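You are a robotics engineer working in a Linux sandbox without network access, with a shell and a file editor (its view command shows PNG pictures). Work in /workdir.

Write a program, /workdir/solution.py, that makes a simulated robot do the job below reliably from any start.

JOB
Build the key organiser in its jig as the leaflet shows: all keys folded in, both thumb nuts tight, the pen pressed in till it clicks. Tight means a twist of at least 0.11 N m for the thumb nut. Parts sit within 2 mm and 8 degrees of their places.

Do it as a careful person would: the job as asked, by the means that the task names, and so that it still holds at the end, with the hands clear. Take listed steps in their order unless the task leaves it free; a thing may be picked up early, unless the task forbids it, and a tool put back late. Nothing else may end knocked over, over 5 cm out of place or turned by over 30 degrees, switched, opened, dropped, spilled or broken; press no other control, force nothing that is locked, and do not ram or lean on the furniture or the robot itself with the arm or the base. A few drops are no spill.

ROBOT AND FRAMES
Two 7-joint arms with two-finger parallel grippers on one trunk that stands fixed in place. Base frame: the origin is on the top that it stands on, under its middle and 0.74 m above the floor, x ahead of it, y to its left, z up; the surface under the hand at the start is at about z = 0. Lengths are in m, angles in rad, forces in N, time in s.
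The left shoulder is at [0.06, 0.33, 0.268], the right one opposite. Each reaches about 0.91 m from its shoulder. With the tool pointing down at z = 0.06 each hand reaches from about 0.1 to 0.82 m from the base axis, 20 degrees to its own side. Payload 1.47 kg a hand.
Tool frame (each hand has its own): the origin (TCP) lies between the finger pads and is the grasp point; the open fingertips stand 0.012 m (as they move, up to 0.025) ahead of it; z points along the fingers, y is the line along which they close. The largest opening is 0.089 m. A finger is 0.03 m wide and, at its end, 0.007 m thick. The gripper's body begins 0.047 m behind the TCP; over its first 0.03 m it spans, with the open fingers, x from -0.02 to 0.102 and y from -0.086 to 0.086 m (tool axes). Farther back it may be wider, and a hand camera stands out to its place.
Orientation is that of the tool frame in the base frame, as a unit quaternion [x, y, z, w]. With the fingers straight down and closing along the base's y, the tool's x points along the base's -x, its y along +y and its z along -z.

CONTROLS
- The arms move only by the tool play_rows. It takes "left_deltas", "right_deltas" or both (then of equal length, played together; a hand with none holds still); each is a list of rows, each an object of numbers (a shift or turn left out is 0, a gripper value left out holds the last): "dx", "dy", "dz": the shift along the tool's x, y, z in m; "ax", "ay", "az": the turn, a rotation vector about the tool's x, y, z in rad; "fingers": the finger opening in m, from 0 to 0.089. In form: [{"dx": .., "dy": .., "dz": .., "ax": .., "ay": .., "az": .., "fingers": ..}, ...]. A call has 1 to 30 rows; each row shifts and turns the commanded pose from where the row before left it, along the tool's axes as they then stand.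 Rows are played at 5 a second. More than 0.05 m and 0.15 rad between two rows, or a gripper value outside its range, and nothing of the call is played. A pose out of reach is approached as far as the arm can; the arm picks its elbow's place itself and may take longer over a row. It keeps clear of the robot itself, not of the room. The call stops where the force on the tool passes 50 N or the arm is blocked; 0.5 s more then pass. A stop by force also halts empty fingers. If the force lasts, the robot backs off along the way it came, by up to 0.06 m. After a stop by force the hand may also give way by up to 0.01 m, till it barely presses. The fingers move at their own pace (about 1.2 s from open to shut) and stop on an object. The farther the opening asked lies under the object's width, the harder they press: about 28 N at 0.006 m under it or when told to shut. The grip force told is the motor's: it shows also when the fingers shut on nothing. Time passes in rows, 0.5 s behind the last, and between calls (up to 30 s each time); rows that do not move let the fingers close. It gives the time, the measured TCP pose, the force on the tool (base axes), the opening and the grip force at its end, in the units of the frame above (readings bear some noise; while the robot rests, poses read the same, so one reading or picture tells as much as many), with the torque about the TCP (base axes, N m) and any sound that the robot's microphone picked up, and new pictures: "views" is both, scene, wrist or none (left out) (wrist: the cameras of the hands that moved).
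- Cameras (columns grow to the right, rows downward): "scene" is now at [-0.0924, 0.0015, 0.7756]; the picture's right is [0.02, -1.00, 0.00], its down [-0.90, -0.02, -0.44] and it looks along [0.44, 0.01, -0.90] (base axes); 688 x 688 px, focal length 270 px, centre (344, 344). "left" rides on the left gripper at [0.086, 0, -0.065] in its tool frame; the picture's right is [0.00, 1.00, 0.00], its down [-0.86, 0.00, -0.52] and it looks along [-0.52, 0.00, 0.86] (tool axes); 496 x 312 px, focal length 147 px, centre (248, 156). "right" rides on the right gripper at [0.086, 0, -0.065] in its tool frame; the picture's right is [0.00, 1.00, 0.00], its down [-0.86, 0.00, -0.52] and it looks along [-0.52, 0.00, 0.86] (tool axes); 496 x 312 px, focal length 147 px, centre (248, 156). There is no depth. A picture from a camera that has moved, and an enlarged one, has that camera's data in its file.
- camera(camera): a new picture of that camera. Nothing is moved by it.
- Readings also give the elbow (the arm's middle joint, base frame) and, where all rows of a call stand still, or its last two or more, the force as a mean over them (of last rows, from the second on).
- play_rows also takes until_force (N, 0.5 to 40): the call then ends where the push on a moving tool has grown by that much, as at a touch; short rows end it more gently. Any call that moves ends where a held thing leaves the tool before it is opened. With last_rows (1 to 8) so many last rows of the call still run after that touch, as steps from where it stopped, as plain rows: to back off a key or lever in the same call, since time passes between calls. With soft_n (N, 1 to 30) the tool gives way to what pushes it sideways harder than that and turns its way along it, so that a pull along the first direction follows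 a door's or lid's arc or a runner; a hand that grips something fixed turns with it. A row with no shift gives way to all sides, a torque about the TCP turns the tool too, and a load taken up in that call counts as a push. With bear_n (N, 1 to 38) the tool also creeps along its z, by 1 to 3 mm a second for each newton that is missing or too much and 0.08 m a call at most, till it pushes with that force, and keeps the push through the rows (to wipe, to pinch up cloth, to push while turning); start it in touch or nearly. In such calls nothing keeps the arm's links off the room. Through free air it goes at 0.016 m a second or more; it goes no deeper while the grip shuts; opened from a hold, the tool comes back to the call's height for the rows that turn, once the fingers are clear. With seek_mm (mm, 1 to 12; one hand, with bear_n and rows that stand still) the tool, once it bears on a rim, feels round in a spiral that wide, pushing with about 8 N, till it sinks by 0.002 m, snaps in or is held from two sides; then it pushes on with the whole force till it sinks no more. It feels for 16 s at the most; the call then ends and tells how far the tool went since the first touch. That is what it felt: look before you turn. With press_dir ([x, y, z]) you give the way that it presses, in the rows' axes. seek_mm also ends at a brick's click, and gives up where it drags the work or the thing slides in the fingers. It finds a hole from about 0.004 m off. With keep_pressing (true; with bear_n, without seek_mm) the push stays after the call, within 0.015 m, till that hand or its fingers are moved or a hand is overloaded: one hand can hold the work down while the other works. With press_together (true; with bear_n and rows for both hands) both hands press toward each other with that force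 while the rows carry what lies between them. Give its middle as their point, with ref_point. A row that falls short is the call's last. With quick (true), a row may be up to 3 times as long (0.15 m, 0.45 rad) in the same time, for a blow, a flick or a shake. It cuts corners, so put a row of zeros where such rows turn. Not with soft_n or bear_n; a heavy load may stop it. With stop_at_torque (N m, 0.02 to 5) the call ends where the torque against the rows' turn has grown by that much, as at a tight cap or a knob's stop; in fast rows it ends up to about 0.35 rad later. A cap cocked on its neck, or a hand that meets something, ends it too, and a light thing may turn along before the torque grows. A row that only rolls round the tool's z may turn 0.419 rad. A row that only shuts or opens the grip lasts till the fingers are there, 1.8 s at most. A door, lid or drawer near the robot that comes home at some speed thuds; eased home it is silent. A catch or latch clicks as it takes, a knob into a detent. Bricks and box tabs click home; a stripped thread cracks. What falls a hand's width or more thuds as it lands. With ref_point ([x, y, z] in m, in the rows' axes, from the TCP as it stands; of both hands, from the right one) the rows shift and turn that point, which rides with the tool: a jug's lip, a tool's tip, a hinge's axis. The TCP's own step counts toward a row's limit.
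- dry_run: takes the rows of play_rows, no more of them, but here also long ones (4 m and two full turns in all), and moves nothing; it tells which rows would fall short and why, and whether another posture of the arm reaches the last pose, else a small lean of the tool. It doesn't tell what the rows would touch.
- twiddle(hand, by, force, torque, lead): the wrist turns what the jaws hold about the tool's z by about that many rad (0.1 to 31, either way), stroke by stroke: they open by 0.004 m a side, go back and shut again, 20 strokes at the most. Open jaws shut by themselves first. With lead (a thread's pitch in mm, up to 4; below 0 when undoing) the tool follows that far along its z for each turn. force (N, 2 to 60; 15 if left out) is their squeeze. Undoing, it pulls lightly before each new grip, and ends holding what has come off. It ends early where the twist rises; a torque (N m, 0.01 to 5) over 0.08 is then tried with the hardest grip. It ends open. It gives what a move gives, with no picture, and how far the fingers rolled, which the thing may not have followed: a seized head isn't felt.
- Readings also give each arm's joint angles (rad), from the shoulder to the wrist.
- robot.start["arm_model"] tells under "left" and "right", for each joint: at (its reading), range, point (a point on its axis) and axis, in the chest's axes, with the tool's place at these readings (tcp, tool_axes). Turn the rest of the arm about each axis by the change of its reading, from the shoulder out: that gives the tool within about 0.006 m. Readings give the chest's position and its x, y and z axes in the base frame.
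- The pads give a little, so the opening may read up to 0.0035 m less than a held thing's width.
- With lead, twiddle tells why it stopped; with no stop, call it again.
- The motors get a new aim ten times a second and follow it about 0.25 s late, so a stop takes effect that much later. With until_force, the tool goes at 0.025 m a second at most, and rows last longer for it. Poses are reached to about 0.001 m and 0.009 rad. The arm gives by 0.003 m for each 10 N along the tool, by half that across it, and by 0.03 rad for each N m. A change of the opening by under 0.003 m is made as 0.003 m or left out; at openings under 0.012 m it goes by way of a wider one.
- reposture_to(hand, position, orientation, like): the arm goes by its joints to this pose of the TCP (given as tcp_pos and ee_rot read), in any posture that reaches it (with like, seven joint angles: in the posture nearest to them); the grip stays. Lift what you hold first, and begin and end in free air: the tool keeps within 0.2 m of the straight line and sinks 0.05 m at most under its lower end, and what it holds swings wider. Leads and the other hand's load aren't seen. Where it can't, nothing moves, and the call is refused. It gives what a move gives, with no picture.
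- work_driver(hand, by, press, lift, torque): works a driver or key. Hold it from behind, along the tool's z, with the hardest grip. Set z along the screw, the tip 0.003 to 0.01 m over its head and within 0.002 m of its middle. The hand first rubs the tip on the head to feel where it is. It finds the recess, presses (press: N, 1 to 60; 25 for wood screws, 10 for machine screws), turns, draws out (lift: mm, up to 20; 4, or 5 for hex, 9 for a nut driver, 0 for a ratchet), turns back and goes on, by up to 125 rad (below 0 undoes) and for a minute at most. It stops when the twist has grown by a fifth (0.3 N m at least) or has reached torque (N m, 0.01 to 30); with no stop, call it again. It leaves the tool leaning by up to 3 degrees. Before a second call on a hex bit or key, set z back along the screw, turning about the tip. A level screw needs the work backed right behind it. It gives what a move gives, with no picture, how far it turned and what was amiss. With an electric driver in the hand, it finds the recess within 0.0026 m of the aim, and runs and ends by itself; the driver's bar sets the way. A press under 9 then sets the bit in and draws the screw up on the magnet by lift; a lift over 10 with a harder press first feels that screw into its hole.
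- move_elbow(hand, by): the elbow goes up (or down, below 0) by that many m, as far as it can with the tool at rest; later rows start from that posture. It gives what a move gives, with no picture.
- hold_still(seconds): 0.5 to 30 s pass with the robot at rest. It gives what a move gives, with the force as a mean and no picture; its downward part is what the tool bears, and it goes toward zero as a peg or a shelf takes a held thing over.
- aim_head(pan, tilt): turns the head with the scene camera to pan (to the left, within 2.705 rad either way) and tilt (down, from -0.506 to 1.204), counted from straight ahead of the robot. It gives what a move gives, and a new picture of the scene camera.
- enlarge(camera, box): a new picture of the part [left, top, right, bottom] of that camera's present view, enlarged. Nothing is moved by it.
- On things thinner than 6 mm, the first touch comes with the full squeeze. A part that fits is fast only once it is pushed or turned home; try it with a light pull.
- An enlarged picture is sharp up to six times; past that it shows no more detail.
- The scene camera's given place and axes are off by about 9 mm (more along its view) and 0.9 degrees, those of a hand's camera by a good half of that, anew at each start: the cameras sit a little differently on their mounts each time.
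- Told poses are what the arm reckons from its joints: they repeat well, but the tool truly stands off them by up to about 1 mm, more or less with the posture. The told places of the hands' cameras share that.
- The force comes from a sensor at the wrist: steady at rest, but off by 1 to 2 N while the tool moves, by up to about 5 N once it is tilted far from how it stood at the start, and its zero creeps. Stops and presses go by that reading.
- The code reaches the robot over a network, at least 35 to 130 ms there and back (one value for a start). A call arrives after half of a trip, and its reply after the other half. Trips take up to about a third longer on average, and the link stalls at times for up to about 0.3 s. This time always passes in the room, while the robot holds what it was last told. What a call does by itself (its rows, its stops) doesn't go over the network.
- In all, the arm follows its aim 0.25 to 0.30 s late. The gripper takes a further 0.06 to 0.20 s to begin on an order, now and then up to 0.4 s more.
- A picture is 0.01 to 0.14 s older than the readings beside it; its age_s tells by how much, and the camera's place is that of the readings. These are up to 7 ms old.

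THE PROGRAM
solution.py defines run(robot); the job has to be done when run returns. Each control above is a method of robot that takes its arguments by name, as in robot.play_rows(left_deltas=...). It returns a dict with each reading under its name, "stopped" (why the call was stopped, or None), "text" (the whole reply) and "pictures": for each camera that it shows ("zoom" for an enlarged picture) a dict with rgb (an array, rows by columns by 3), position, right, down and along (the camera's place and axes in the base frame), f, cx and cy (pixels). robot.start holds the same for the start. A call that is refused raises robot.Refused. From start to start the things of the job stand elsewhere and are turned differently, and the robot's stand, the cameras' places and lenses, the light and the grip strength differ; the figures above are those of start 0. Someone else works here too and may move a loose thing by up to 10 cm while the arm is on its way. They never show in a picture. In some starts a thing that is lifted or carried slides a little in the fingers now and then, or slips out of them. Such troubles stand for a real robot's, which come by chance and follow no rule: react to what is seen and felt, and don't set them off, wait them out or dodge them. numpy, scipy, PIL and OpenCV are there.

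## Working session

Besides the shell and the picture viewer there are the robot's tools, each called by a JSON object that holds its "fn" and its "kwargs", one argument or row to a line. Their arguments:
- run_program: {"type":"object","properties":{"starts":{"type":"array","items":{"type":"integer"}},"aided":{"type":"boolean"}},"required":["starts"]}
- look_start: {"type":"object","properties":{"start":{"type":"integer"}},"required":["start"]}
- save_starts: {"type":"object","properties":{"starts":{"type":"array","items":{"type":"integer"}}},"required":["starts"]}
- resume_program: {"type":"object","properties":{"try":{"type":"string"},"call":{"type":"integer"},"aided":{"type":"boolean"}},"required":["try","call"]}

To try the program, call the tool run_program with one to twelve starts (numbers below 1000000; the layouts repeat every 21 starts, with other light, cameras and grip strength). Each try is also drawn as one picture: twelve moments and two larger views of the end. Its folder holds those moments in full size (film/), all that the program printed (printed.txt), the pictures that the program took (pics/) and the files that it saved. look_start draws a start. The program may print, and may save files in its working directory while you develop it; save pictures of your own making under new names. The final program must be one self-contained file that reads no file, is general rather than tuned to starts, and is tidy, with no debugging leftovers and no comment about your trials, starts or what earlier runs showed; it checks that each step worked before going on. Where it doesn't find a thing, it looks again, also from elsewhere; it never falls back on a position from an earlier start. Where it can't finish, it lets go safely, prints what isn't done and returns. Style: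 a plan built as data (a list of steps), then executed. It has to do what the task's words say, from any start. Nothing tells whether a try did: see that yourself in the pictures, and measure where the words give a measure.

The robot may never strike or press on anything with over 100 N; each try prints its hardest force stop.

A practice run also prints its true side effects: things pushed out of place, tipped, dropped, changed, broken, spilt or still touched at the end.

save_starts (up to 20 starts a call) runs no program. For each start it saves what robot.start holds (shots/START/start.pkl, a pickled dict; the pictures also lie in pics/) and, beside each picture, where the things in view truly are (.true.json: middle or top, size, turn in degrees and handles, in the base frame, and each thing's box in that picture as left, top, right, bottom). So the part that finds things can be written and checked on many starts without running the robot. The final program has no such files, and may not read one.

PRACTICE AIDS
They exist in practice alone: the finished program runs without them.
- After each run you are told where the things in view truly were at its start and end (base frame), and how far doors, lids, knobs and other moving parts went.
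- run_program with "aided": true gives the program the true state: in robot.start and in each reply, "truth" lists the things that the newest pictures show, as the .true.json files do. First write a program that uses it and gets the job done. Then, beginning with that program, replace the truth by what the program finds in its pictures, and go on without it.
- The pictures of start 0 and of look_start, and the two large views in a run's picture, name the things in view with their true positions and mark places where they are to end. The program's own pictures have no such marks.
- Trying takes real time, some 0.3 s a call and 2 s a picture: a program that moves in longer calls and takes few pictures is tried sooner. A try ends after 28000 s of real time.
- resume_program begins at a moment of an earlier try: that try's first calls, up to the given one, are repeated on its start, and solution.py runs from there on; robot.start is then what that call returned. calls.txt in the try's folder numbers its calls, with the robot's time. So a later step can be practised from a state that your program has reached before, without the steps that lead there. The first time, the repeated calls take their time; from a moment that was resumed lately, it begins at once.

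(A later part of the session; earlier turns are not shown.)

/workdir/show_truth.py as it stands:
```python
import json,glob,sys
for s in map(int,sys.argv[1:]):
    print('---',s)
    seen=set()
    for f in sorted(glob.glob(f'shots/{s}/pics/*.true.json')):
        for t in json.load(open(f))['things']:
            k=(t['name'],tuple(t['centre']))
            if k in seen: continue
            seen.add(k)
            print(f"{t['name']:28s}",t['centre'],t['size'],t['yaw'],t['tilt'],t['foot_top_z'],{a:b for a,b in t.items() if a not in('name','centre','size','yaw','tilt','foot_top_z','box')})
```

View /workdir/pics/m.png

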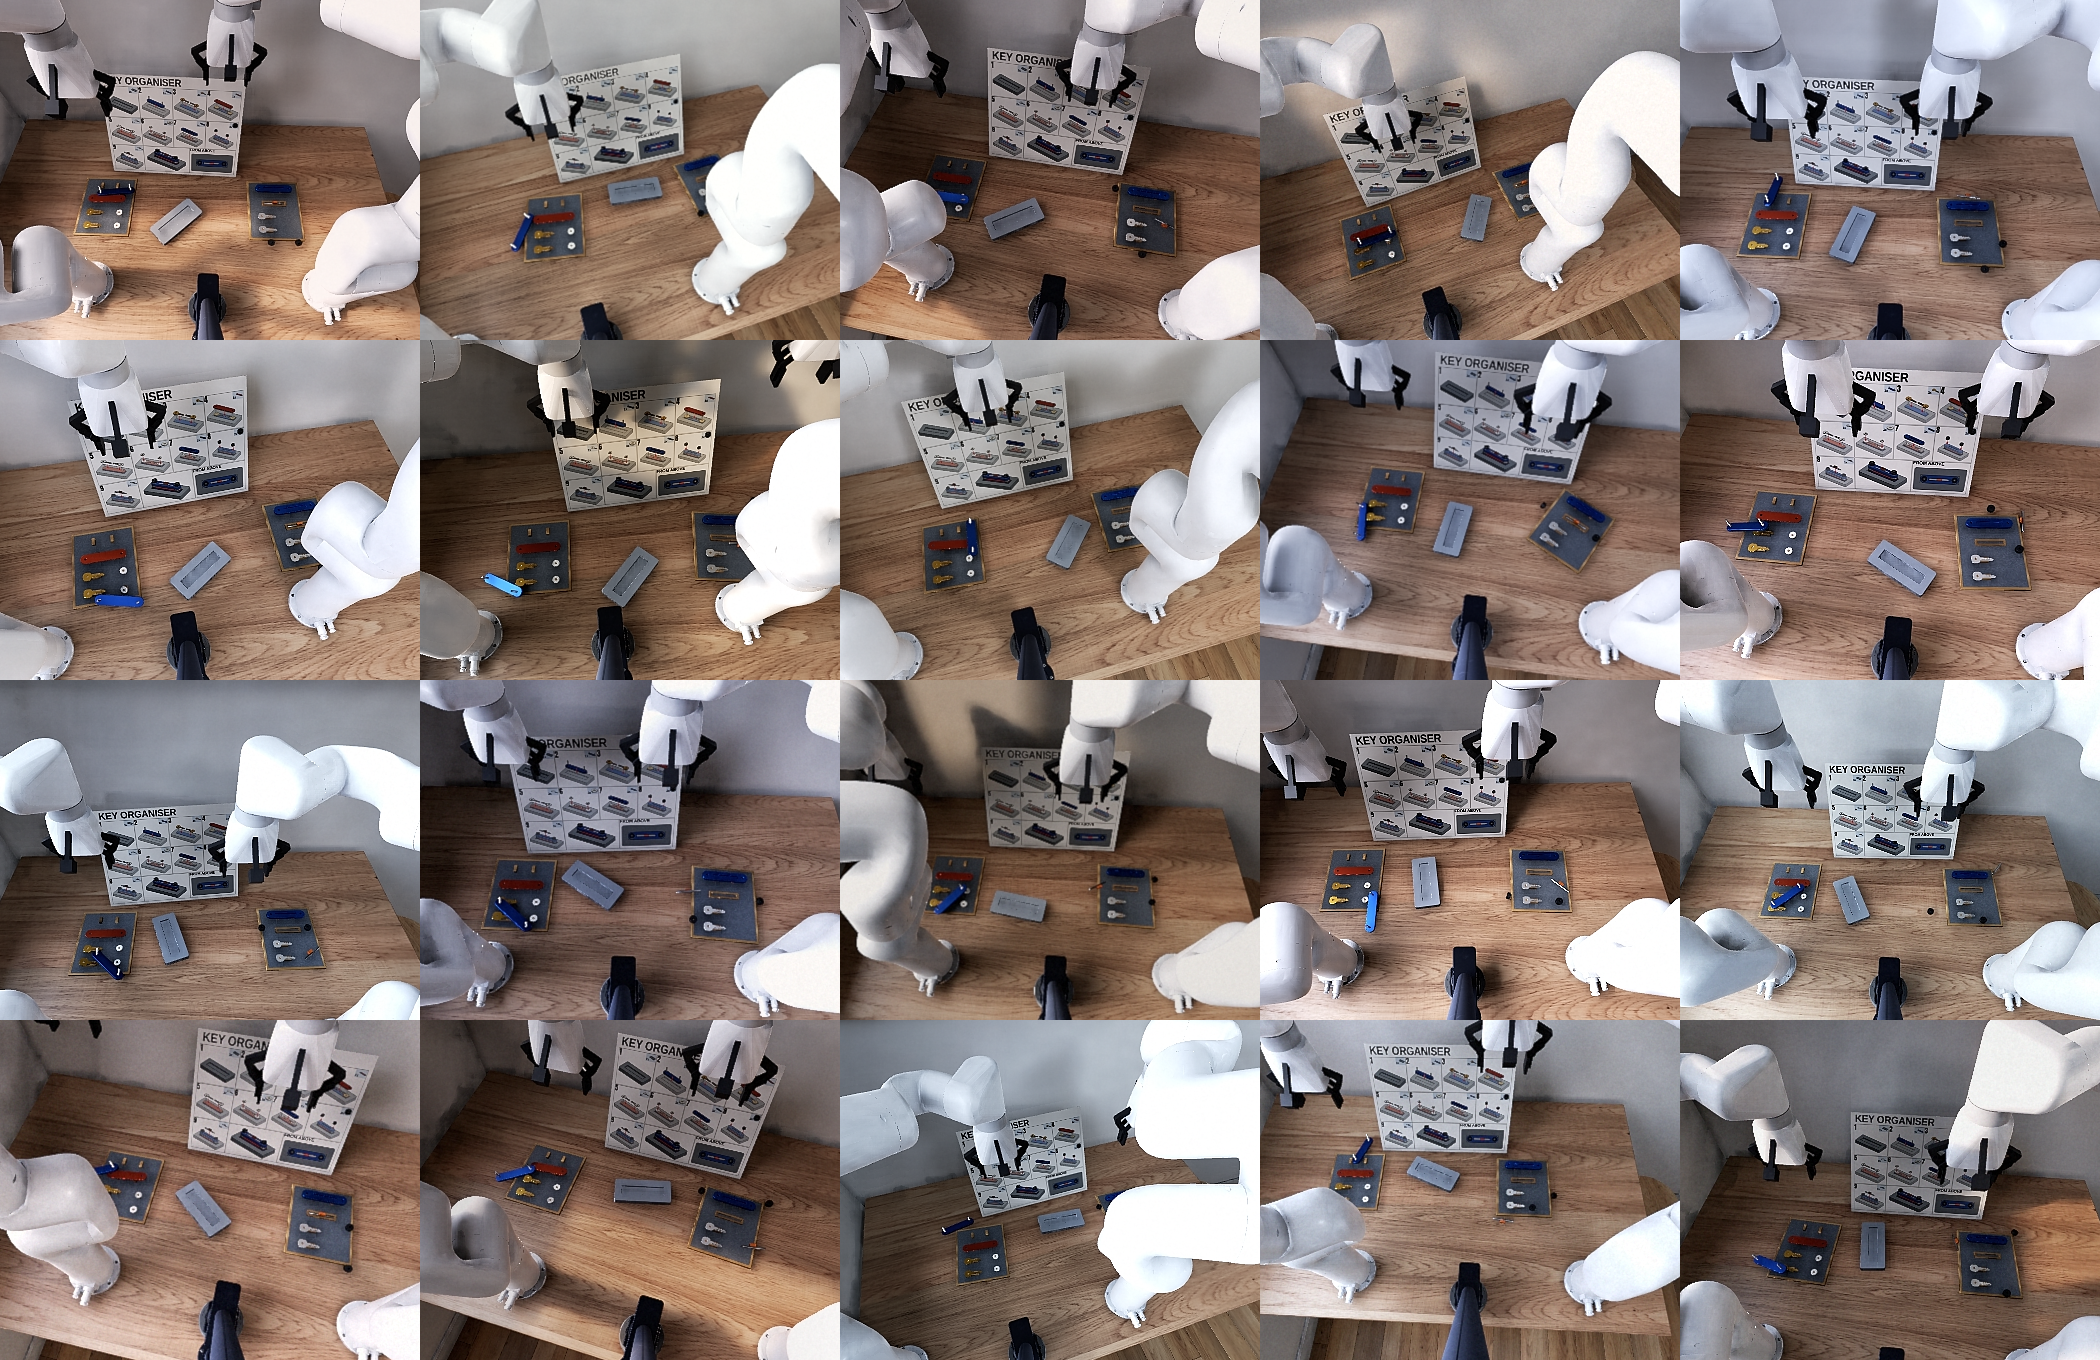

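```bash
cd /workdir; python3 show_truth.py 7 8 9 10 11 12 13 14 15 16 17 18 19 | grep -v -e leaflet ; cat > solution.py <<'E'
import numpy as np
from PIL import Image
def run(robot):
    r=robot.play_rows(right_deltas=[{"dy":-0.04}]*8, left_deltas=[{"dy":0.02}]*8, views="scene")
    print(r['text'])
    r=robot.aim_head(pan=0.15,tilt=0.85)
    print(r['text'])
    p=r['pictures']['scene']
    def proj(P):
        d=np.array(P)-p['position']; z=d@p['along']
        return p['cx']+p['f']*(d@p['right'])/z, p['cy']+p['f']*(d@p['down'])/z
    u,v=proj([0.535,0.118,0.133])
    for box in ([u-85,v-70,u+85,v+70],[u-85,v-65,u+15,v+5],[u-15,v-65,u+85,v+5],[u-85,v-5,u+15,v+65],[u-15,v-5,u+85,v+65]):
        r=robot.enlarge(camera="scene",box=[int(b) for b in box])
        print(r['text'], r['pictures']['zoom']['rgb'].shape)
E
```

```text
--- 7
key jig                      [0.253, -0.176, 0.009] [0.16, 0.072, 0.018] 138.0 0 [0.0, 0.018] {}
post scale                   [0.339, 0.09, 0.026] [0.12, 0.026, 0.032] 175.0 12 [0.008, 0.045] {}
brass door key               [0.278, 0.186, 0.017] [0.054, 0.022, 0.002] -94.0 0 [0.016, 0.018] {}
brass door key               [0.233, 0.189, 0.017] [0.054, 0.022, 0.002] -94.0 0 [0.016, 0.018] {}
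steel door key               [0.262, -0.338, 0.017] [0.054, 0.022, 0.002] -94.0 0 [0.016, 0.018] {}
steel door key               [0.217, -0.335, 0.017] [0.054, 0.022, 0.002] -94.0 0 [0.016, 0.018] {}
liner plate                  [0.326, 0.153, 0.025] [0.12, 0.026, 0.002] -94.0 15 [0.008, 0.041] {}
spacer ring                  [0.273, 0.11, 0.018] [0.018, 0.018, 0.003] -94.0 0 [0.016, 0.019] {}
pen scale                    [0.36, -0.372, 0.02] [0.12, 0.026, 0.008] -94.0 0 [0.016, 0.024] {}
thumb nut                    [0.257, -0.414, 0.014] [0.02, 0.02, 0.012] -94.0 0 [0.008, 0.02] {}
thumb nut                    [0.204, -0.43, 0.014] [0.02, 0.02, 0.012] 107.0 0 [0.008, 0.02] {}
mini pen                     [0.271, -0.464, 0.007] [0.062, 0.006, 0.013] 172.0 0 [0.0, 0.013] {}
key organiser parts board    [0.306, 0.156, 0.009] [0.17, 0.21, 0.019] -94.0 0 [0.0, 0.019] {}
key organiser parts board    [0.29, -0.368, 0.008] [0.17, 0.21, 0.016] -94.0 0 [0.0, 0.016] {}
--- 8
key jig                      [0.28, 0.082, 0.009] [0.16, 0.072, 0.018] 172.0 0 [0.0, 0.018] {}
post scale                   [0.268, 0.346, 0.028] [0.12, 0.026, 0.032] 10.0 29 [0.008, 0.049] {}
brass door key               [0.33, 0.308, 0.017] [0.054, 0.022, 0.002] -90.0 0 [0.016, 0.018] {}
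brass door key               [0.286, 0.306, 0.017] [0.054, 0.022, 0.002] -90.0 0 [0.016, 0.018] {}
steel door key               [0.313, -0.209, 0.017] [0.054, 0.022, 0.002] -121.0 0 [0.016, 0.018] {}
steel door key               [0.274, -0.186, 0.017] [0.054, 0.022, 0.002] -121.0 0 [0.016, 0.018] {}
liner plate                  [0.38, 0.28, 0.017] [0.12, 0.026, 0.002] -90.0 0 [0.016, 0.018] {}
spacer ring                  [0.33, 0.232, 0.018] [0.018, 0.018, 0.003] -90.0 0 [0.016, 0.019] {}
spacer ring                  [0.285, 0.232, 0.018] [0.018, 0.018, 0.003] -90.0 0 [0.016, 0.019] {}
pen scale                    [0.384, -0.285, 0.02] [0.12, 0.026, 0.008] -121.0 0 [0.016, 0.024] {}
thumb nut                    [0.299, -0.313, 0.014] [0.02, 0.02, 0.012] 55.0 0 [0.008, 0.02] {}
thumb nut                    [0.388, -0.167, 0.01] [0.02, 0.02, 0.012] 145.0 90 [-0.004, 0.024] {}
mini pen                     [0.342, -0.258, 0.015] [0.062, 0.006, 0.013] -121.0 0 [0.008, 0.021] {}
key organiser parts board    [0.36, 0.28, 0.009] [0.17, 0.21, 0.019] -90.0 0 [0.0, 0.019] {}
key organiser parts board    [0.324, -0.249, 0.008] [0.17, 0.21, 0.016] -121.0 0 [0.0, 0.016] {}
--- 9
key jig                      [0.222, 0.005, 0.009] [0.16, 0.072, 0.018] 61.0 0 [0.0, 0.018] {}
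post scale                   [0.291, 0.412, 0.029] [0.12, 0.026, 0.032] -89.0 17 [-0.002, 0.059] {}
brass door key               [0.276, 0.364, 0.018] [0.054, 0.022, 0.002] -89.0 8 [0.015, 0.021] {}
brass door key               [0.231, 0.364, 0.017] [0.054, 0.022, 0.002] -89.0 0 [0.016, 0.018] {}
steel door key               [0.264, -0.19, 0.017] [0.054, 0.022, 0.002] -84.0 0 [0.016, 0.018] {}
steel door key               [0.219, -0.195, 0.017] [0.054, 0.022, 0.002] -84.0 0 [0.016, 0.018] {}
liner plate                  [0.326, 0.337, 0.017] [0.12, 0.026, 0.002] -89.0 0 [0.016, 0.018] {}
spacer ring                  [0.277, 0.288, 0.018] [0.018, 0.018, 0.003] -89.0 0 [0.016, 0.019] {}
spacer ring                  [0.232, 0.288, 0.018] [0.018, 0.018, 0.003] -89.0 0 [0.016, 0.019] {}
pen scale                    [0.367, -0.208, 0.02] [0.12, 0.026, 0.008] -84.0 0 [0.016, 0.024] {}
thumb nut                    [0.421, -0.217, 0.006] [0.02, 0.02, 0.012] 83.0 0 [0.0, 0.012] {}
thumb nut                    [0.303, -0.283, 0.014] [0.02, 0.02, 0.012] 49.0 0 [0.008, 0.02] {}
mini pen                     [0.394, -0.299, 0.006] [0.062, 0.006, 0.013] 179.0 49 [-0.001, 0.012] {}
key organiser parts board    [0.297, -0.215, 0.008] [0.17, 0.21, 0.016] -84.0 0 [0.0, 0.016] {}
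key organiser parts board    [0.306, 0.337, 0.009] [0.17, 0.21, 0.019] -89.0 0 [0.0, 0.019] {}
--- 10
key jig                      [0.365, 0.088, 0.009] [0.16, 0.072, 0.018] 18.0 0 [0.0, 0.018] {}
post scale                   [0.283, 0.255, 0.028] [0.12, 0.026, 0.032] -132.0 22 [0.008, 0.048] {}
brass door key               [0.33, 0.308, 0.017] [0.054, 0.022, 0.002] -90.0 0 [0.016, 0.018] {}
brass door key               [0.285, 0.307, 0.022] [0.054, 0.022, 0.002] -91.0 15 [0.013, 0.03] {}
steel door key               [0.332, -0.244, 0.017] [0.054, 0.022, 0.002] -90.0 0 [0.016, 0.018] {}
steel door key               [0.287, -0.245, 0.017] [0.054, 0.022, 0.002] -90.0 0 [0.016, 0.018] {}
liner plate                  [0.38, 0.28, 0.017] [0.12, 0.026, 0.002] -90.0 0 [0.016, 0.018] {}
spacer ring                  [0.33, 0.232, 0.018] [0.018, 0.018, 0.003] -90.0 0 [0.016, 0.019] {}
spacer ring                  [0.286, 0.231, 0.018] [0.018, 0.018, 0.003] -88.0 0 [0.016, 0.019] {}
pen scale                    [0.432, -0.272, 0.02] [0.12, 0.026, 0.008] -90.0 0 [0.016, 0.024] {}
thumb nut                    [0.386, -0.332, 0.014] [0.02, 0.02, 0.012] 11.0 0 [0.008, 0.02] {}
thumb nut                    [0.389, -0.191, 0.014] [0.02, 0.02, 0.012] 47.0 0 [0.008, 0.02] {}
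mini pen                     [0.305, -0.324, 0.011] [0.062, 0.006, 0.013] 125.0 90 [0.008, 0.014] {}
key organiser parts board    [0.36, 0.28, 0.009] [0.17, 0.21, 0.019] -90.0 0 [0.0, 0.019] {}
key organiser parts board    [0.362, -0.272, 0.008] [0.17, 0.21, 0.016] -90.0 0 [0.0, 0.016] {}
--- 11
key jig                      [0.289, 0.09, 0.009] [0.16, 0.072, 0.018] 57.0 0 [0.0, 0.018] {}
post scale                   [0.193, 0.282, 0.032] [0.12, 0.026, 0.032] -128.0 16 [0.007, 0.058] {}
brass door key               [0.23, 0.308, 0.017] [0.054, 0.022, 0.002] -91.0 0 [0.016, 0.018] {}
brass door key               [0.185, 0.307, 0.021] [0.054, 0.022, 0.002] -90.0 14 [0.013, 0.029] {}
steel door key               [0.222, -0.23, 0.017] [0.054, 0.022, 0.002] -94.0 0 [0.016, 0.018] {}
steel door key               [0.177, -0.227, 0.017] [0.054, 0.022, 0.002] -94.0 0 [0.016, 0.018] {}
liner plate                  [0.28, 0.28, 0.017] [0.12, 0.026, 0.002] -90.0 0 [0.016, 0.018] {}
spacer ring                  [0.23, 0.232, 0.018] [0.018, 0.018, 0.003] -90.0 0 [0.016, 0.019] {}
spacer ring                  [0.185, 0.232, 0.018] [0.018, 0.018, 0.003] -90.0 0 [0.016, 0.019] {}
pen scale                    [0.32, -0.265, 0.02] [0.12, 0.026, 0.008] -94.0 0 [0.016, 0.024] {}
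thumb nut                    [0.197, -0.174, 0.014] [0.02, 0.02, 0.012] 48.0 0 [0.008, 0.02] {}
thumb nut                    [0.256, -0.354, 0.008] [0.02, 0.02, 0.012] 102.0 21 [-0.002, 0.018] {}
mini pen                     [0.281, -0.168, 0.008] [0.062, 0.006, 0.013] 90.0 124 [-0.005, 0.02] {}
key organiser parts board    [0.26, 0.28, 0.009] [0.17, 0.21, 0.019] -90.0 0 [0.0, 0.019] {}
key organiser parts board    [0.25, -0.26, 0.008] [0.17, 0.21, 0.016] -94.0 0 [0.0, 0.016] {}
--- 12
key jig                      [0.24, 0.117, 0.009] [0.16, 0.072, 0.018] 81.0 0 [0.0, 0.018] {}
post scale                   [0.247, 0.322, 0.035] [0.12, 0.026, 0.032] -37.0 1 [0.018, 0.052] {}
brass door key               [0.28, 0.358, 0.017] [0.054, 0.022, 0.002] -90.0 0 [0.016, 0.018] {}
brass door key               [0.235, 0.358, 0.017] [0.054, 0.022, 0.002] -90.0 0 [0.016, 0.019] {}
steel door key               [0.272, -0.18, 0.017] [0.054, 0.022, 0.002] -92.0 0 [0.016, 0.018] {}
steel door key               [0.227, -0.178, 0.017] [0.054, 0.022, 0.002] -92.0 0 [0.016, 0.018] {}
liner plate                  [0.33, 0.33, 0.017] [0.12, 0.026, 0.002] -90.0 0 [0.016, 0.018] {}
spacer ring                  [0.28, 0.281, 0.018] [0.018, 0.018, 0.003] -93.0 0 [0.016, 0.019] {}
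spacer ring                  [0.235, 0.282, 0.018] [0.018, 0.018, 0.003] -90.0 0 [0.016, 0.019] {}
pen scale                    [0.371, -0.211, 0.02] [0.12, 0.026, 0.008] -92.0 0 [0.016, 0.024] {}
thumb nut                    [0.276, -0.285, 0.014] [0.02, 0.02, 0.012] 27.0 0 [0.008, 0.02] {}
thumb nut                    [0.359, -0.304, 0.008] [0.02, 0.02, 0.012] 108.0 21 [-0.002, 0.018] {}
mini pen                     [0.323, -0.126, 0.011] [0.062, 0.006, 0.013] -59.0 90 [0.008, 0.014] {}
key organiser parts board    [0.31, 0.33, 0.009] [0.17, 0.21, 0.019] -90.0 0 [0.0, 0.019] {}
key organiser parts board    [0.301, -0.209, 0.008] [0.17, 0.21, 0.016] -92.0 0 [0.0, 0.016] {}
--- 13
key jig                      [0.292, 0.113, 0.009] [0.16, 0.072, 0.018] 7.0 0 [0.0, 0.018] {}
post scale                   [0.2, 0.261, 0.024] [0.12, 0.026, 0.032] -1.0 7 [0.0, 0.048] {}
brass door key               [0.28, 0.358, 0.017] [0.054, 0.022, 0.002] -90.0 0 [0.016, 0.018] {}
brass door key               [0.235, 0.358, 0.017] [0.054, 0.022, 0.002] -90.0 0 [0.016, 0.018] {}
steel door key               [0.271, -0.195, 0.017] [0.054, 0.022, 0.002] -93.0 0 [0.016, 0.018] {}
steel door key               [0.226, -0.193, 0.017] [0.054, 0.022, 0.002] -93.0 0 [0.016, 0.018] {}
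liner plate                  [0.33, 0.33, 0.017] [0.12, 0.026, 0.002] -90.0 0 [0.016, 0.018] {}
spacer ring                  [0.28, 0.282, 0.018] [0.018, 0.018, 0.003] -90.0 0 [0.016, 0.019] {}
spacer ring                  [0.235, 0.283, 0.018] [0.018, 0.018, 0.003] -90.0 0 [0.016, 0.019] {}
pen scale                    [0.369, -0.227, 0.02] [0.12, 0.026, 0.008] -93.0 0 [0.016, 0.024] {}
thumb nut                    [0.244, -0.129, 0.01] [0.02, 0.02, 0.012] 158.0 90 [-0.001, 0.021] {}
thumb nut                    [0.222, -0.269, 0.014] [0.02, 0.02, 0.012] -93.0 0 [0.008, 0.02] {}
mini pen                     [0.276, -0.283, 0.011] [0.062, 0.006, 0.013] 46.0 90 [0.008, 0.014] {}
key organiser parts board    [0.31, 0.33, 0.009] [0.17, 0.21, 0.019] -90.0 0 [0.0, 0.019] {}
key organiser parts board    [0.3, -0.224, 0.008] [0.17, 0.21, 0.016] -93.0 0 [0.0, 0.016] {}
--- 14
key jig                      [0.279, 0.13, 0.009] [0.16, 0.072, 0.018] 25.0 0 [0.0, 0.018] {}
post scale                   [0.277, 0.331, 0.035] [0.12, 0.026, 0.032] 134.0 0 [0.018, 0.051] {}
brass door key               [0.28, 0.358, 0.017] [0.054, 0.022, 0.002] -90.0 0 [0.016, 0.019] {}
brass door key               [0.235, 0.358, 0.017] [0.054, 0.022, 0.002] -90.0 0 [0.016, 0.018] {}
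steel door key               [0.282, -0.233, 0.017] [0.054, 0.022, 0.002] -89.0 0 [0.016, 0.018] {}
steel door key               [0.237, -0.233, 0.017] [0.054, 0.022, 0.002] -89.0 0 [0.016, 0.018] {}
liner plate                  [0.33, 0.33, 0.017] [0.12, 0.026, 0.002] -90.0 0 [0.016, 0.018] {}
spacer ring                  [0.28, 0.282, 0.018] [0.018, 0.018, 0.003] -90.0 0 [0.016, 0.019] {}
spacer ring                  [0.235, 0.282, 0.018] [0.018, 0.018, 0.003] -90.0 0 [0.016, 0.019] {}
pen scale                    [0.382, -0.259, 0.02] [0.12, 0.026, 0.008] -89.0 0 [0.016, 0.024] {}
thumb nut                    [0.224, -0.285, 0.014] [0.02, 0.02, 0.012] 179.0 0 [0.008, 0.02] {}
thumb nut                    [0.25, -0.125, 0.006] [0.02, 0.02, 0.012] -178.0 0 [0.0, 0.012] {}
mini pen                     [0.418, -0.359, 0.007] [0.062, 0.006, 0.013] -37.0 177 [-0.001, 0.015] {}
key organiser parts board    [0.31, 0.33, 0.009] [0.17, 0.21, 0.019] -90.0 0 [0.0, 0.019] {}
key organiser parts board    [0.312, -0.26, 0.008] [0.17, 0.21, 0.016] -89.0 0 [0.0, 0.016] {}
--- 15
key jig                      [0.282, 0.104, 0.009] [0.16, 0.072, 0.018] -132.0 0 [0.0, 0.018] {}
post scale                   [0.334, 0.42, 0.025] [0.12, 0.026, 0.032] 112.0 10 [-0.001, 0.05] {}
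brass door key               [0.28, 0.358, 0.017] [0.054, 0.022, 0.002] -90.0 0 [0.016, 0.018] {}
brass door key               [0.235, 0.358, 0.017] [0.054, 0.022, 0.002] -90.0 0 [0.016, 0.018] {}
steel door key               [0.28, -0.182, 0.017] [0.054, 0.022, 0.002] -90.0 0 [0.016, 0.018] {}
steel door key               [0.235, -0.182, 0.017] [0.054, 0.022, 0.002] -90.0 0 [0.016, 0.018] {}
liner plate                  [0.331, 0.331, 0.022] [0.12, 0.026, 0.002] -89.0 10 [0.01, 0.034] {}
spacer ring                  [0.28, 0.282, 0.018] [0.018, 0.018, 0.003] -90.0 0 [0.016, 0.019] {}
spacer ring                  [0.235, 0.282, 0.018] [0.018, 0.018, 0.003] -90.0 0 [0.016, 0.019] {}
pen scale                    [0.38, -0.21, 0.02] [0.12, 0.026, 0.008] -90.0 0 [0.016, 0.024] {}
thumb nut                    [0.307, -0.282, 0.014] [0.02, 0.02, 0.012] -49.0 0 [0.008, 0.02] {}
thumb nut                    [0.196, -0.285, 0.008] [0.02, 0.02, 0.012] -54.0 21 [-0.003, 0.019] {}
mini pen                     [0.33, -0.209, 0.015] [0.062, 0.006, 0.013] -90.0 0 [0.008, 0.021] {}
key organiser parts board    [0.31, -0.21, 0.008] [0.17, 0.21, 0.016] -90.0 0 [0.0, 0.016] {}
key organiser parts board    [0.31, 0.33, 0.009] [0.17, 0.21, 0.019] -90.0 0 [0.0, 0.019] {}
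--- 16
key jig                      [0.386, 0.1, 0.009] [0.16, 0.072, 0.018] 104.0 0 [0.0, 0.018] {}
post scale                   [0.336, 0.473, 0.025] [0.12, 0.026, 0.032] -61.0 8 [0.0, 0.05] {}
brass door key               [0.327, 0.413, 0.017] [0.054, 0.022, 0.002] -92.0 0 [0.016, 0.018] {}
brass door key               [0.282, 0.414, 0.017] [0.054, 0.022, 0.002] -92.0 0 [0.016, 0.018] {}
steel door key               [0.327, -0.119, 0.017] [0.054, 0.022, 0.002] -94.0 0 [0.016, 0.018] {}
steel door key               [0.282, -0.116, 0.017] [0.054, 0.022, 0.002] -94.0 0 [0.016, 0.018] {}
liner plate                  [0.376, 0.384, 0.021] [0.12, 0.026, 0.002] -92.0 8 [0.012, 0.03] {}
spacer ring                  [0.324, 0.337, 0.018] [0.018, 0.018, 0.003] -92.0 0 [0.016, 0.019] {}
spacer ring                  [0.279, 0.338, 0.018] [0.018, 0.018, 0.003] -92.0 0 [0.016, 0.019] {}
pen scale                    [0.425, -0.154, 0.02] [0.12, 0.026, 0.008] -94.0 0 [0.016, 0.024] {}
thumb nut                    [0.455, -0.254, 0.006] [0.02, 0.02, 0.012] 63.0 0 [0.0, 0.012] {}
thumb nut                    [0.439, -0.063, 0.01] [0.02, 0.02, 0.012] -26.0 52 [-0.005, 0.024] {}
mini pen                     [0.307, -0.224, 0.011] [0.062, 0.006, 0.013] 100.0 90 [0.008, 0.014] {}
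key organiser parts board    [0.356, 0.384, 0.009] [0.17, 0.21, 0.019] -92.0 0 [0.0, 0.019] {}
key organiser parts board    [0.355, -0.149, 0.008] [0.17, 0.21, 0.016] -94.0 0 [0.0, 0.016] {}
--- 17
key jig                      [0.386, -0.234, 0.009] [0.16, 0.072, 0.018] 85.0 0 [0.0, 0.018] {}
post scale                   [0.482, 0.129, 0.016] [0.12, 0.026, 0.032] -80.0 0 [0.0, 0.033] {}
brass door key               [0.324, 0.098, 0.017] [0.054, 0.022, 0.002] -97.0 0 [0.016, 0.018] {}
brass door key               [0.279, 0.103, 0.017] [0.054, 0.022, 0.002] -97.0 0 [0.016, 0.018] {}
steel door key               [0.323, -0.454, 0.017] [0.054, 0.022, 0.002] -92.0 0 [0.016, 0.018] {}
steel door key               [0.278, -0.453, 0.017] [0.054, 0.022, 0.002] -92.0 0 [0.016, 0.018] {}
liner plate                  [0.37, 0.064, 0.017] [0.12, 0.026, 0.002] -97.0 0 [0.016, 0.018] {}
spacer ring                  [0.315, 0.023, 0.018] [0.018, 0.018, 0.003] -97.0 0 [0.016, 0.019] {}
spacer ring                  [0.27, 0.028, 0.018] [0.018, 0.018, 0.003] -97.0 0 [0.016, 0.019] {}
pen scale                    [0.422, -0.485, 0.02] [0.12, 0.026, 0.008] -92.0 0 [0.016, 0.024] {}
thumb nut                    [0.296, -0.521, 0.014] [0.02, 0.02, 0.012] 38.0 0 [0.008, 0.02] {}
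thumb nut                    [0.403, -0.393, 0.009] [0.02, 0.02, 0.012] -134.0 50 [-0.005, 0.024] {}
mini pen                     [0.373, -0.482, 0.015] [0.062, 0.006, 0.013] -92.0 0 [0.008, 0.021] {}
key organiser parts board    [0.351, 0.067, 0.009] [0.17, 0.21, 0.019] -97.0 0 [0.0, 0.019] {}
key organiser parts board    [0.352, -0.483, 0.008] [0.17, 0.21, 0.016] -92.0 0 [0.0, 0.016] {}
--- 18
key jig                      [0.39, 0.131, 0.009] [0.16, 0.072, 0.018] -113.0 0 [0.0, 0.018] {}
post scale                   [0.475, 0.378, 0.023] [0.12, 0.026, 0.032] -14.0 7 [0.0, 0.046] {}
brass door key               [0.328, 0.41, 0.017] [0.054, 0.022, 0.002] -89.0 0 [0.016, 0.018] {}
brass door key               [0.283, 0.409, 0.017] [0.054, 0.022, 0.002] -89.0 0 [0.016, 0.018] {}
steel door key               [0.33, -0.132, 0.017] [0.054, 0.022, 0.002] -90.0 0 [0.016, 0.018] {}
steel door key               [0.285, -0.132, 0.017] [0.054, 0.022, 0.002] -90.0 0 [0.016, 0.018] {}
liner plate                  [0.378, 0.383, 0.017] [0.12, 0.026, 0.002] -89.0 0 [0.016, 0.018] {}
spacer ring                  [0.33, 0.334, 0.018] [0.018, 0.018, 0.003] -89.0 0 [0.016, 0.019] {}
spacer ring                  [0.285, 0.333, 0.018] [0.018, 0.018, 0.003] -89.0 0 [0.016, 0.019] {}
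pen scale                    [0.43, -0.16, 0.02] [0.12, 0.026, 0.008] -90.0 0 [0.016, 0.024] {}
thumb nut                    [0.281, -0.184, 0.014] [0.02, 0.02, 0.012] -175.0 0 [0.008, 0.02] {}
thumb nut                    [0.329, -0.254, 0.008] [0.02, 0.02, 0.012] 68.0 21 [-0.002, 0.018] {}
mini pen                     [0.237, -0.096, 0.003] [0.062, 0.006, 0.013] 83.0 90 [0.0, 0.006] {}
key organiser parts board    [0.358, 0.383, 0.009] [0.17, 0.21, 0.019] -89.0 0 [0.0, 0.019] {}
key organiser parts board    [0.36, -0.16, 0.008] [0.17, 0.21, 0.016] -90.0 0 [0.0, 0.016] {}
--- 19
key jig                      [0.382, 0.079, 0.009] [0.16, 0.072, 0.018] -175.0 0 [0.0, 0.018] {}
post scale                   [0.289, 0.367, 0.028] [0.12, 0.026, 0.032] 69.0 12 [-0.001, 0.056] {}
brass door key               [0.325, 0.306, 0.017] [0.054, 0.022, 0.002] -94.0 0 [0.016, 0.018] {}
brass door key               [0.279, 0.306, 0.017] [0.054, 0.022, 0.002] -95.0 0 [0.016, 0.018] {}
steel door key               [0.33, -0.232, 0.017] [0.054, 0.022, 0.002] -90.0 0 [0.016, 0.018] {}
steel door key               [0.285, -0.232, 0.017] [0.054, 0.022, 0.002] -90.0 0 [0.016, 0.018] {}
liner plate                  [0.373, 0.275, 0.017] [0.12, 0.026, 0.002] -94.0 0 [0.016, 0.018] {}
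spacer ring                  [0.32, 0.23, 0.018] [0.018, 0.018, 0.003] -94.0 0 [0.016, 0.019] {}
spacer ring                  [0.275, 0.233, 0.018] [0.018, 0.018, 0.003] -94.0 0 [0.016, 0.019] {}
pen scale                    [0.43, -0.26, 0.02] [0.12, 0.026, 0.008] -90.0 0 [0.016, 0.024] {}
thumb nut                    [0.47, -0.352, 0.008] [0.02, 0.02, 0.012] 0.0 20 [-0.002, 0.018] {}
thumb nut                    [0.263, -0.299, 0.014] [0.02, 0.02, 0.012] 69.0 0 [0.008, 0.02] {}
mini pen                     [0.42, -0.17, 0.009] [0.062, 0.006, 0.013] 12.0 61 [-0.001, 0.019] {}
key organiser parts board    [0.353, 0.276, 0.009] [0.17, 0.21, 0.019] -94.0 0 [0.0, 0.019] {}
key organiser parts board    [0.36, -0.26, 0.008] [0.17, 0.21, 0.016] -90.0 0 [0.0, 0.016] {}
```

{"fn": "run_program", "kwargs": {
  "starts": [0],
  "aided": true
}}

```text
start 0: the program ran to its end; ended at 4 s after 7 calls; force stops 0; side effects: none; picture: runs/002_start0/film.png
truly, at the start (base frame, m): key jig middle [0.259, 0.101, 0.009], turned -45.0 degrees; post scale middle [0.359, 0.305, 0.03], turned -81.0 degrees; brass door key middle [0.28, 0.358, 0.017], turned -90.0 degrees; brass door key middle [0.235, 0.358, 0.017], turned -90.0 degrees; steel door key middle [0.28, -0.182, 0.017], turned -90.0 degrees; steel door key middle [0.235, -0.182, 0.017], turned -90.0 degrees; liner plate middle [0.33, 0.33, 0.017], turned -90.0 degrees; spacer ring middle [0.28, 0.282, 0.018], turned -90.0 degrees; spacer ring middle [0.235, 0.282, 0.018], turned -90.0 degrees; pen scale middle [0.38, -0.21, 0.02], turned -90.0 degrees; thumb nut middle [0.197, -0.19, 0.008], turned -164.0 degrees; thumb nut middle [0.199, -0.272, 0.01], turned 180.0 degrees; mini pen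 middle [0.33, -0.209, 0.015], turned -90.0 degrees; key organiser leaflet middle [0.535, 0.118, 0.133], turned -92.0 degrees; key organiser parts board middle [0.31, 0.33, 0.009], turned -90.0 degrees; key organiser parts board middle [0.31, -0.21, 0.008], turned -90.0 degrees
truly, at the end (base frame, m): key jig middle [0.259, 0.101, 0.009], turned -45.0 degrees; post scale middle [0.359, 0.305, 0.03], turned -81.0 degrees; brass door key middle [0.28, 0.358, 0.017], turned -90.0 degrees; brass door key middle [0.235, 0.358, 0.017], turned -90.0 degrees; steel door key middle [0.28, -0.182, 0.017], turned -90.0 degrees; steel door key middle [0.235, -0.182, 0.017], turned -90.0 degrees; liner plate middle [0.33, 0.33, 0.017], turned -90.0 degrees; spacer ring middle [0.28, 0.282, 0.018], turned -90.0 degrees; spacer ring middle [0.235, 0.282, 0.018], turned -90.0 degrees; pen scale middle [0.38, -0.21, 0.02], turned -90.0 degrees; thumb nut middle [0.197, -0.19, 0.008], turned -164.0 degrees; thumb nut middle [0.199, -0.272, 0.01], turned 180.0 degrees; mini pen middle [0.33, -0.209, 0.015], turned -90.0 degrees; key organiser parts board middle [0.31, 0.33, 0.009], turned -90.0 degrees; key organiser parts board middle [0.31, -0.21, 0.008], turned -90.0 degrees; key organiser leaflet middle [0.535, 0.118, 0.133], turned -92.0 degrees
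time_s: 2.5
left_tcp_pos: [0.3689, 0.4397, 0.3527]
left_ee_rot: [-0.001, 1.0, 0.0, 0.001]
left_ft_force: [-0.1, 0.0, 0.1]
left_ft_torque: [0.0, -0.02, 0.0]
left_finger_gap: 0.0888
left_finger_force: 0.1
left_joint angles: [1.082, -0.998, -0.791, 2.096, -0.663, 1.81, -2.745]
left_elbow: [-0.0129, 0.5472, 0.458]
right_tcp_pos: [0.5102, -0.352, 0.3236]
right_ee_rot: [-0.002, 1.0, 0.001, 0.0]
right_ft_force: [0.1, 0.1, 0.2]
right_ft_torque: [-0.01, 0.01, 0.0]
right_finger_gap: 0.0888
right_finger_force: 0.1
right_joint angles: [1.045, -0.192, -1.0, 1.871, -0.162, 1.379, -3.058]
right_elbow: [0.084, -0.376, 0.5611]
left joints allow a turn about the tool's z of: [1.047, -6.283]
right joints allow a turn about the tool's z of: [6.109, -0.698]
chest position: [0.0001, -0.0001, 0.268]
chest axes: [[1.0, 0.0, 0.0], [0.0, 1.0, 0.0], [0.0, 0.0, 1.0]]
head pan, tilt: [0.023, 1.115]
time_s: 3.8
left_tcp_pos: [0.369, 0.4394, 0.3527]
left_ee_rot: [-0.001, 1.0, 0.001, 0.001]
left_ft_force: [-0.1, 0.2, 0.1]
left_ft_torque: [-0.03, -0.02, 0.0]
left_finger_gap: 0.0888
left_finger_force: 0.1
left_joint angles: [1.082, -0.997, -0.791, 2.096, -0.663, 1.81, -2.744]
left_elbow: [-0.0129, 0.5472, 0.458]
right_tcp_pos: [0.5104, -0.3526, 0.3241]
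right_ee_rot: [0.0, 1.0, 0.0, 0.0]
right_ft_force: [-0.1, 0.0, 0.1]
right_ft_torque: [0.01, -0.02, 0.0]
right_finger_gap: 0.0888
right_finger_force: 0.0
right_joint angles: [1.042, -0.192, -0.997, 1.871, -0.164, 1.379, -3.056]
right_elbow: [0.084, -0.376, 0.5611]
chest position: [0.0001, -0.0001, 0.268]
chest axes: [[1.0, 0.0, 0.0], [0.0, 1.0, 0.0], [0.0, 0.0, 1.0]]
head pan, tilt: [0.152, 0.848]
4.05 times; it has an f, cx and cy of its own (688, 688, 3)
6.88 times; it has an f, cx and cy of its own (688, 688, 3)
6.88 times; it has an f, cx and cy of its own (688, 688, 3)
6.88 times; it has an f, cx and cy of its own (688, 688, 3)
6.88 times; it has an f, cx and cy of its own (688, 688, 3)
```

```bash
cd /workdir; ls -R runs | head -60; cat runs/002_start0/calls.txt
```

```text
runs:
002_start0

runs/002_start0:
calls.txt
film
film.png
pics
printed.txt
solution.py

runs/002_start0/film:
00_0s.png
01_0s.png
02_3s.png
03_3s.png
04_3s.png
05_3s.png
06_4s.png
07_4s.png
08_4s.png
09_4s.png
10_4s.png
11_4s.png

runs/002_start0/pics:
000_left.json
000_left.png
000_right.json
000_right.png
000_scene.json
000_scene.png
001_scene.json
001_scene.png
002_scene.json
002_scene.png
003_zoom.json
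003_zoom.png
004_zoom.json
004_zoom.png
005_zoom.json
005_zoom.png
006_zoom.json
006_zoom.png
007_zoom.json
007_zoom.png
1 2.5 s play_rows
2 3.8 s aim_head
3 3.9 s enlarge
4 3.9 s enlarge
5 4.0 s enlarge
6 4.1 s enlarge
7 4.2 s enlarge
```

View /workdir/runs/002_start0/pics/003_zoom.png

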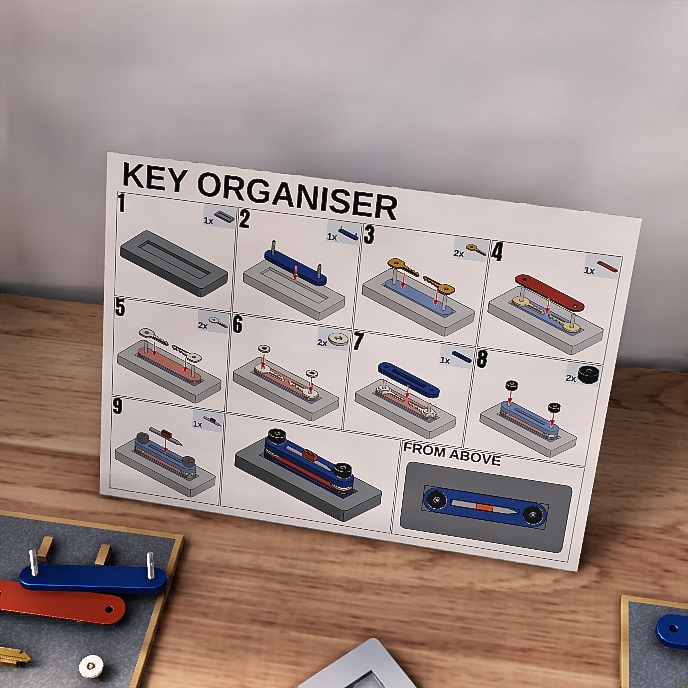

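View /workdir/runs/002_start0/pics/004_zoom.png

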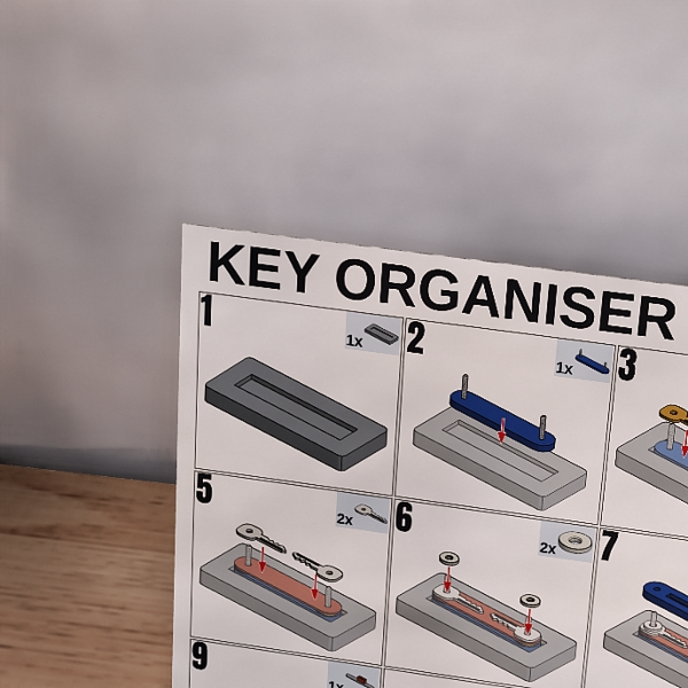

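View /workdir/runs/002_start0/film.png

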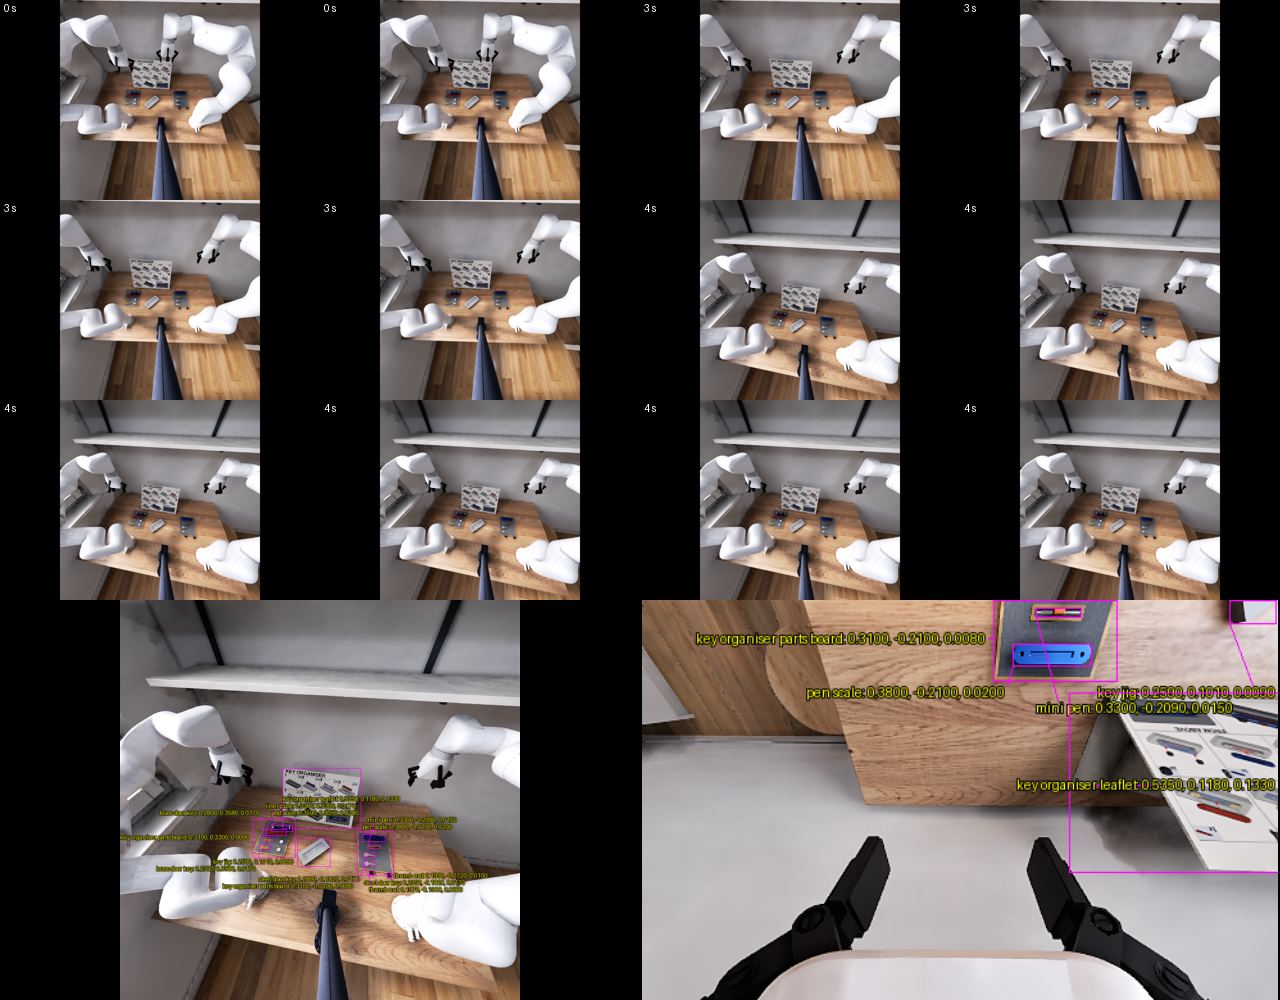

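```bash
mkdir -p /workdir/dev; cd /workdir; cat > dev/lib0.py <<'E'
import numpy as np, math, time
from scipy.spatial.transform import Rotation as Rot
from PIL import Image
def down(yaw_deg=0.0):
    return Rot.from_euler('z',yaw_deg,degrees=True).as_matrix()@np.diag([-1.,1.,-1.])
class B:
    def __init__(s,robot):
        s.r=robot; s.last=robot.start
    def pose(s,h):
        return np.array(s.last[h+'_tcp_pos']),Rot.from_quat(s.last[h+'_ee_rot']).as_matrix()
    def rows(s,h,p,R,step=0.04,ang=0.13):
        p0,R0=s.pose(h)
        rv=Rot.from_matrix(R0.T@R).as_rotvec()
        n=max(1,int(math.ceil(np.linalg.norm(p-p0)/step)),int(math.ceil(np.linalg.norm(rv)/ang)))
        out=[];Rc=R0
        for i in range(n):
            d=Rc.T@((p-p0)/n)
            out.append(dict(dx=d[0],dy=d[1],dz=d[2],ax=rv[0]/n,ay=rv[1]/n,az=rv[2]/n))
            Rc=Rc@Rot.from_rotvec(rv/n).as_matrix()
        return [{k:float(v) for k,v in o.items()} for o in out]
    def go(s,h,p,R,fingers=None,step=0.04,ang=0.13,**kw):
        rows=s.rows(h,np.array(p,float),R,step,ang)
        if fingers is not None: rows[0]['fingers']=fingers
        for i in range(0,len(rows),30):
            s.last=s.r.play_rows(**{h+'_deltas':rows[i:i+30]},**kw)
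        q,Q=s.pose(h)
        print(h,'err mm',np.round((q-p)*1000,1),'deg',np.round(np.degrees(Rot.from_matrix(Q@R.T).as_rotvec()),2),s.last['stopped'],s.last[h+'_joint angles'])
        return s.last
    def zoom(s,cam,P,half):
        p=s.r.camera(camera=cam)['pictures'][cam]
        d=np.array(P)-p['position']; z=d@p['along']
        u,v=p['cx']+p['f']*(d@p['right'])/z, p['cy']+p['f']*(d@p['down'])/z
        H,W=p['rgb'].shape[:2]
        hw=half*p['f']/z; hh=hw*H/W
        r=s.r.enlarge(camera=cam,box=[max(0,int(u-hw)),max(0,int(v-hh)),min(W,int(u+hw)),min(H,int(v+hh))])
        z=r['pictures']['zoom']; print(r['text'],z['rgb'].shape,z['f'],z['cx'],z['cy'])
        return z
E
cat dev/lib0.py > solution.py; cat >> solution.py <<'E'
def run(robot):
    b=B(robot)
    T=robot.start['truth']
    print(T[:2] if isinstance(T,list) else T)
    b.go('right',[0.37,-0.21,0.25],down(0))
    b.go('right',[0.37,-0.21,0.08],down(0))
    b.zoom('right',[0.38,-0.21,0.02],0.08)
    b.zoom('right',[0.33,-0.21,0.02],0.05)
    b.go('right',[0.27,-0.21,0.07],down(0))
    b.zoom('right',[0.28,-0.182,0.02],0.05)
    b.zoom('right',[0.197,-0.19,0.01],0.04)
    b.zoom('right',[0.199,-0.272,0.01],0.04)
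    b.go('right',[0.37,-0.25,0.25],down(0))
    b.go('left',[0.36,0.33,0.1],down(0))
    b.zoom('left',[0.36,0.32,0.02],0.1)
    b.go('left',[0.26,0.33,0.08],down(0))
    b.zoom('left',[0.26,0.32,0.02],0.08)
    b.go('left',[0.26,0.1,0.1],down(0))
    b.zoom('left',[0.26,0.1,0.02],0.11)
    b.go('left',[0.36,0.1,0.22],Rot.from_euler('y',-20,degrees=True).as_matrix()@down(0))
    for z in (0.17,0.11,0.05):
      for y in (0.22,0.02):
        b.zoom('left',[0.535+(z-0.133)*0.7,y,z],0.11)
E
```

```text
(no output)
```

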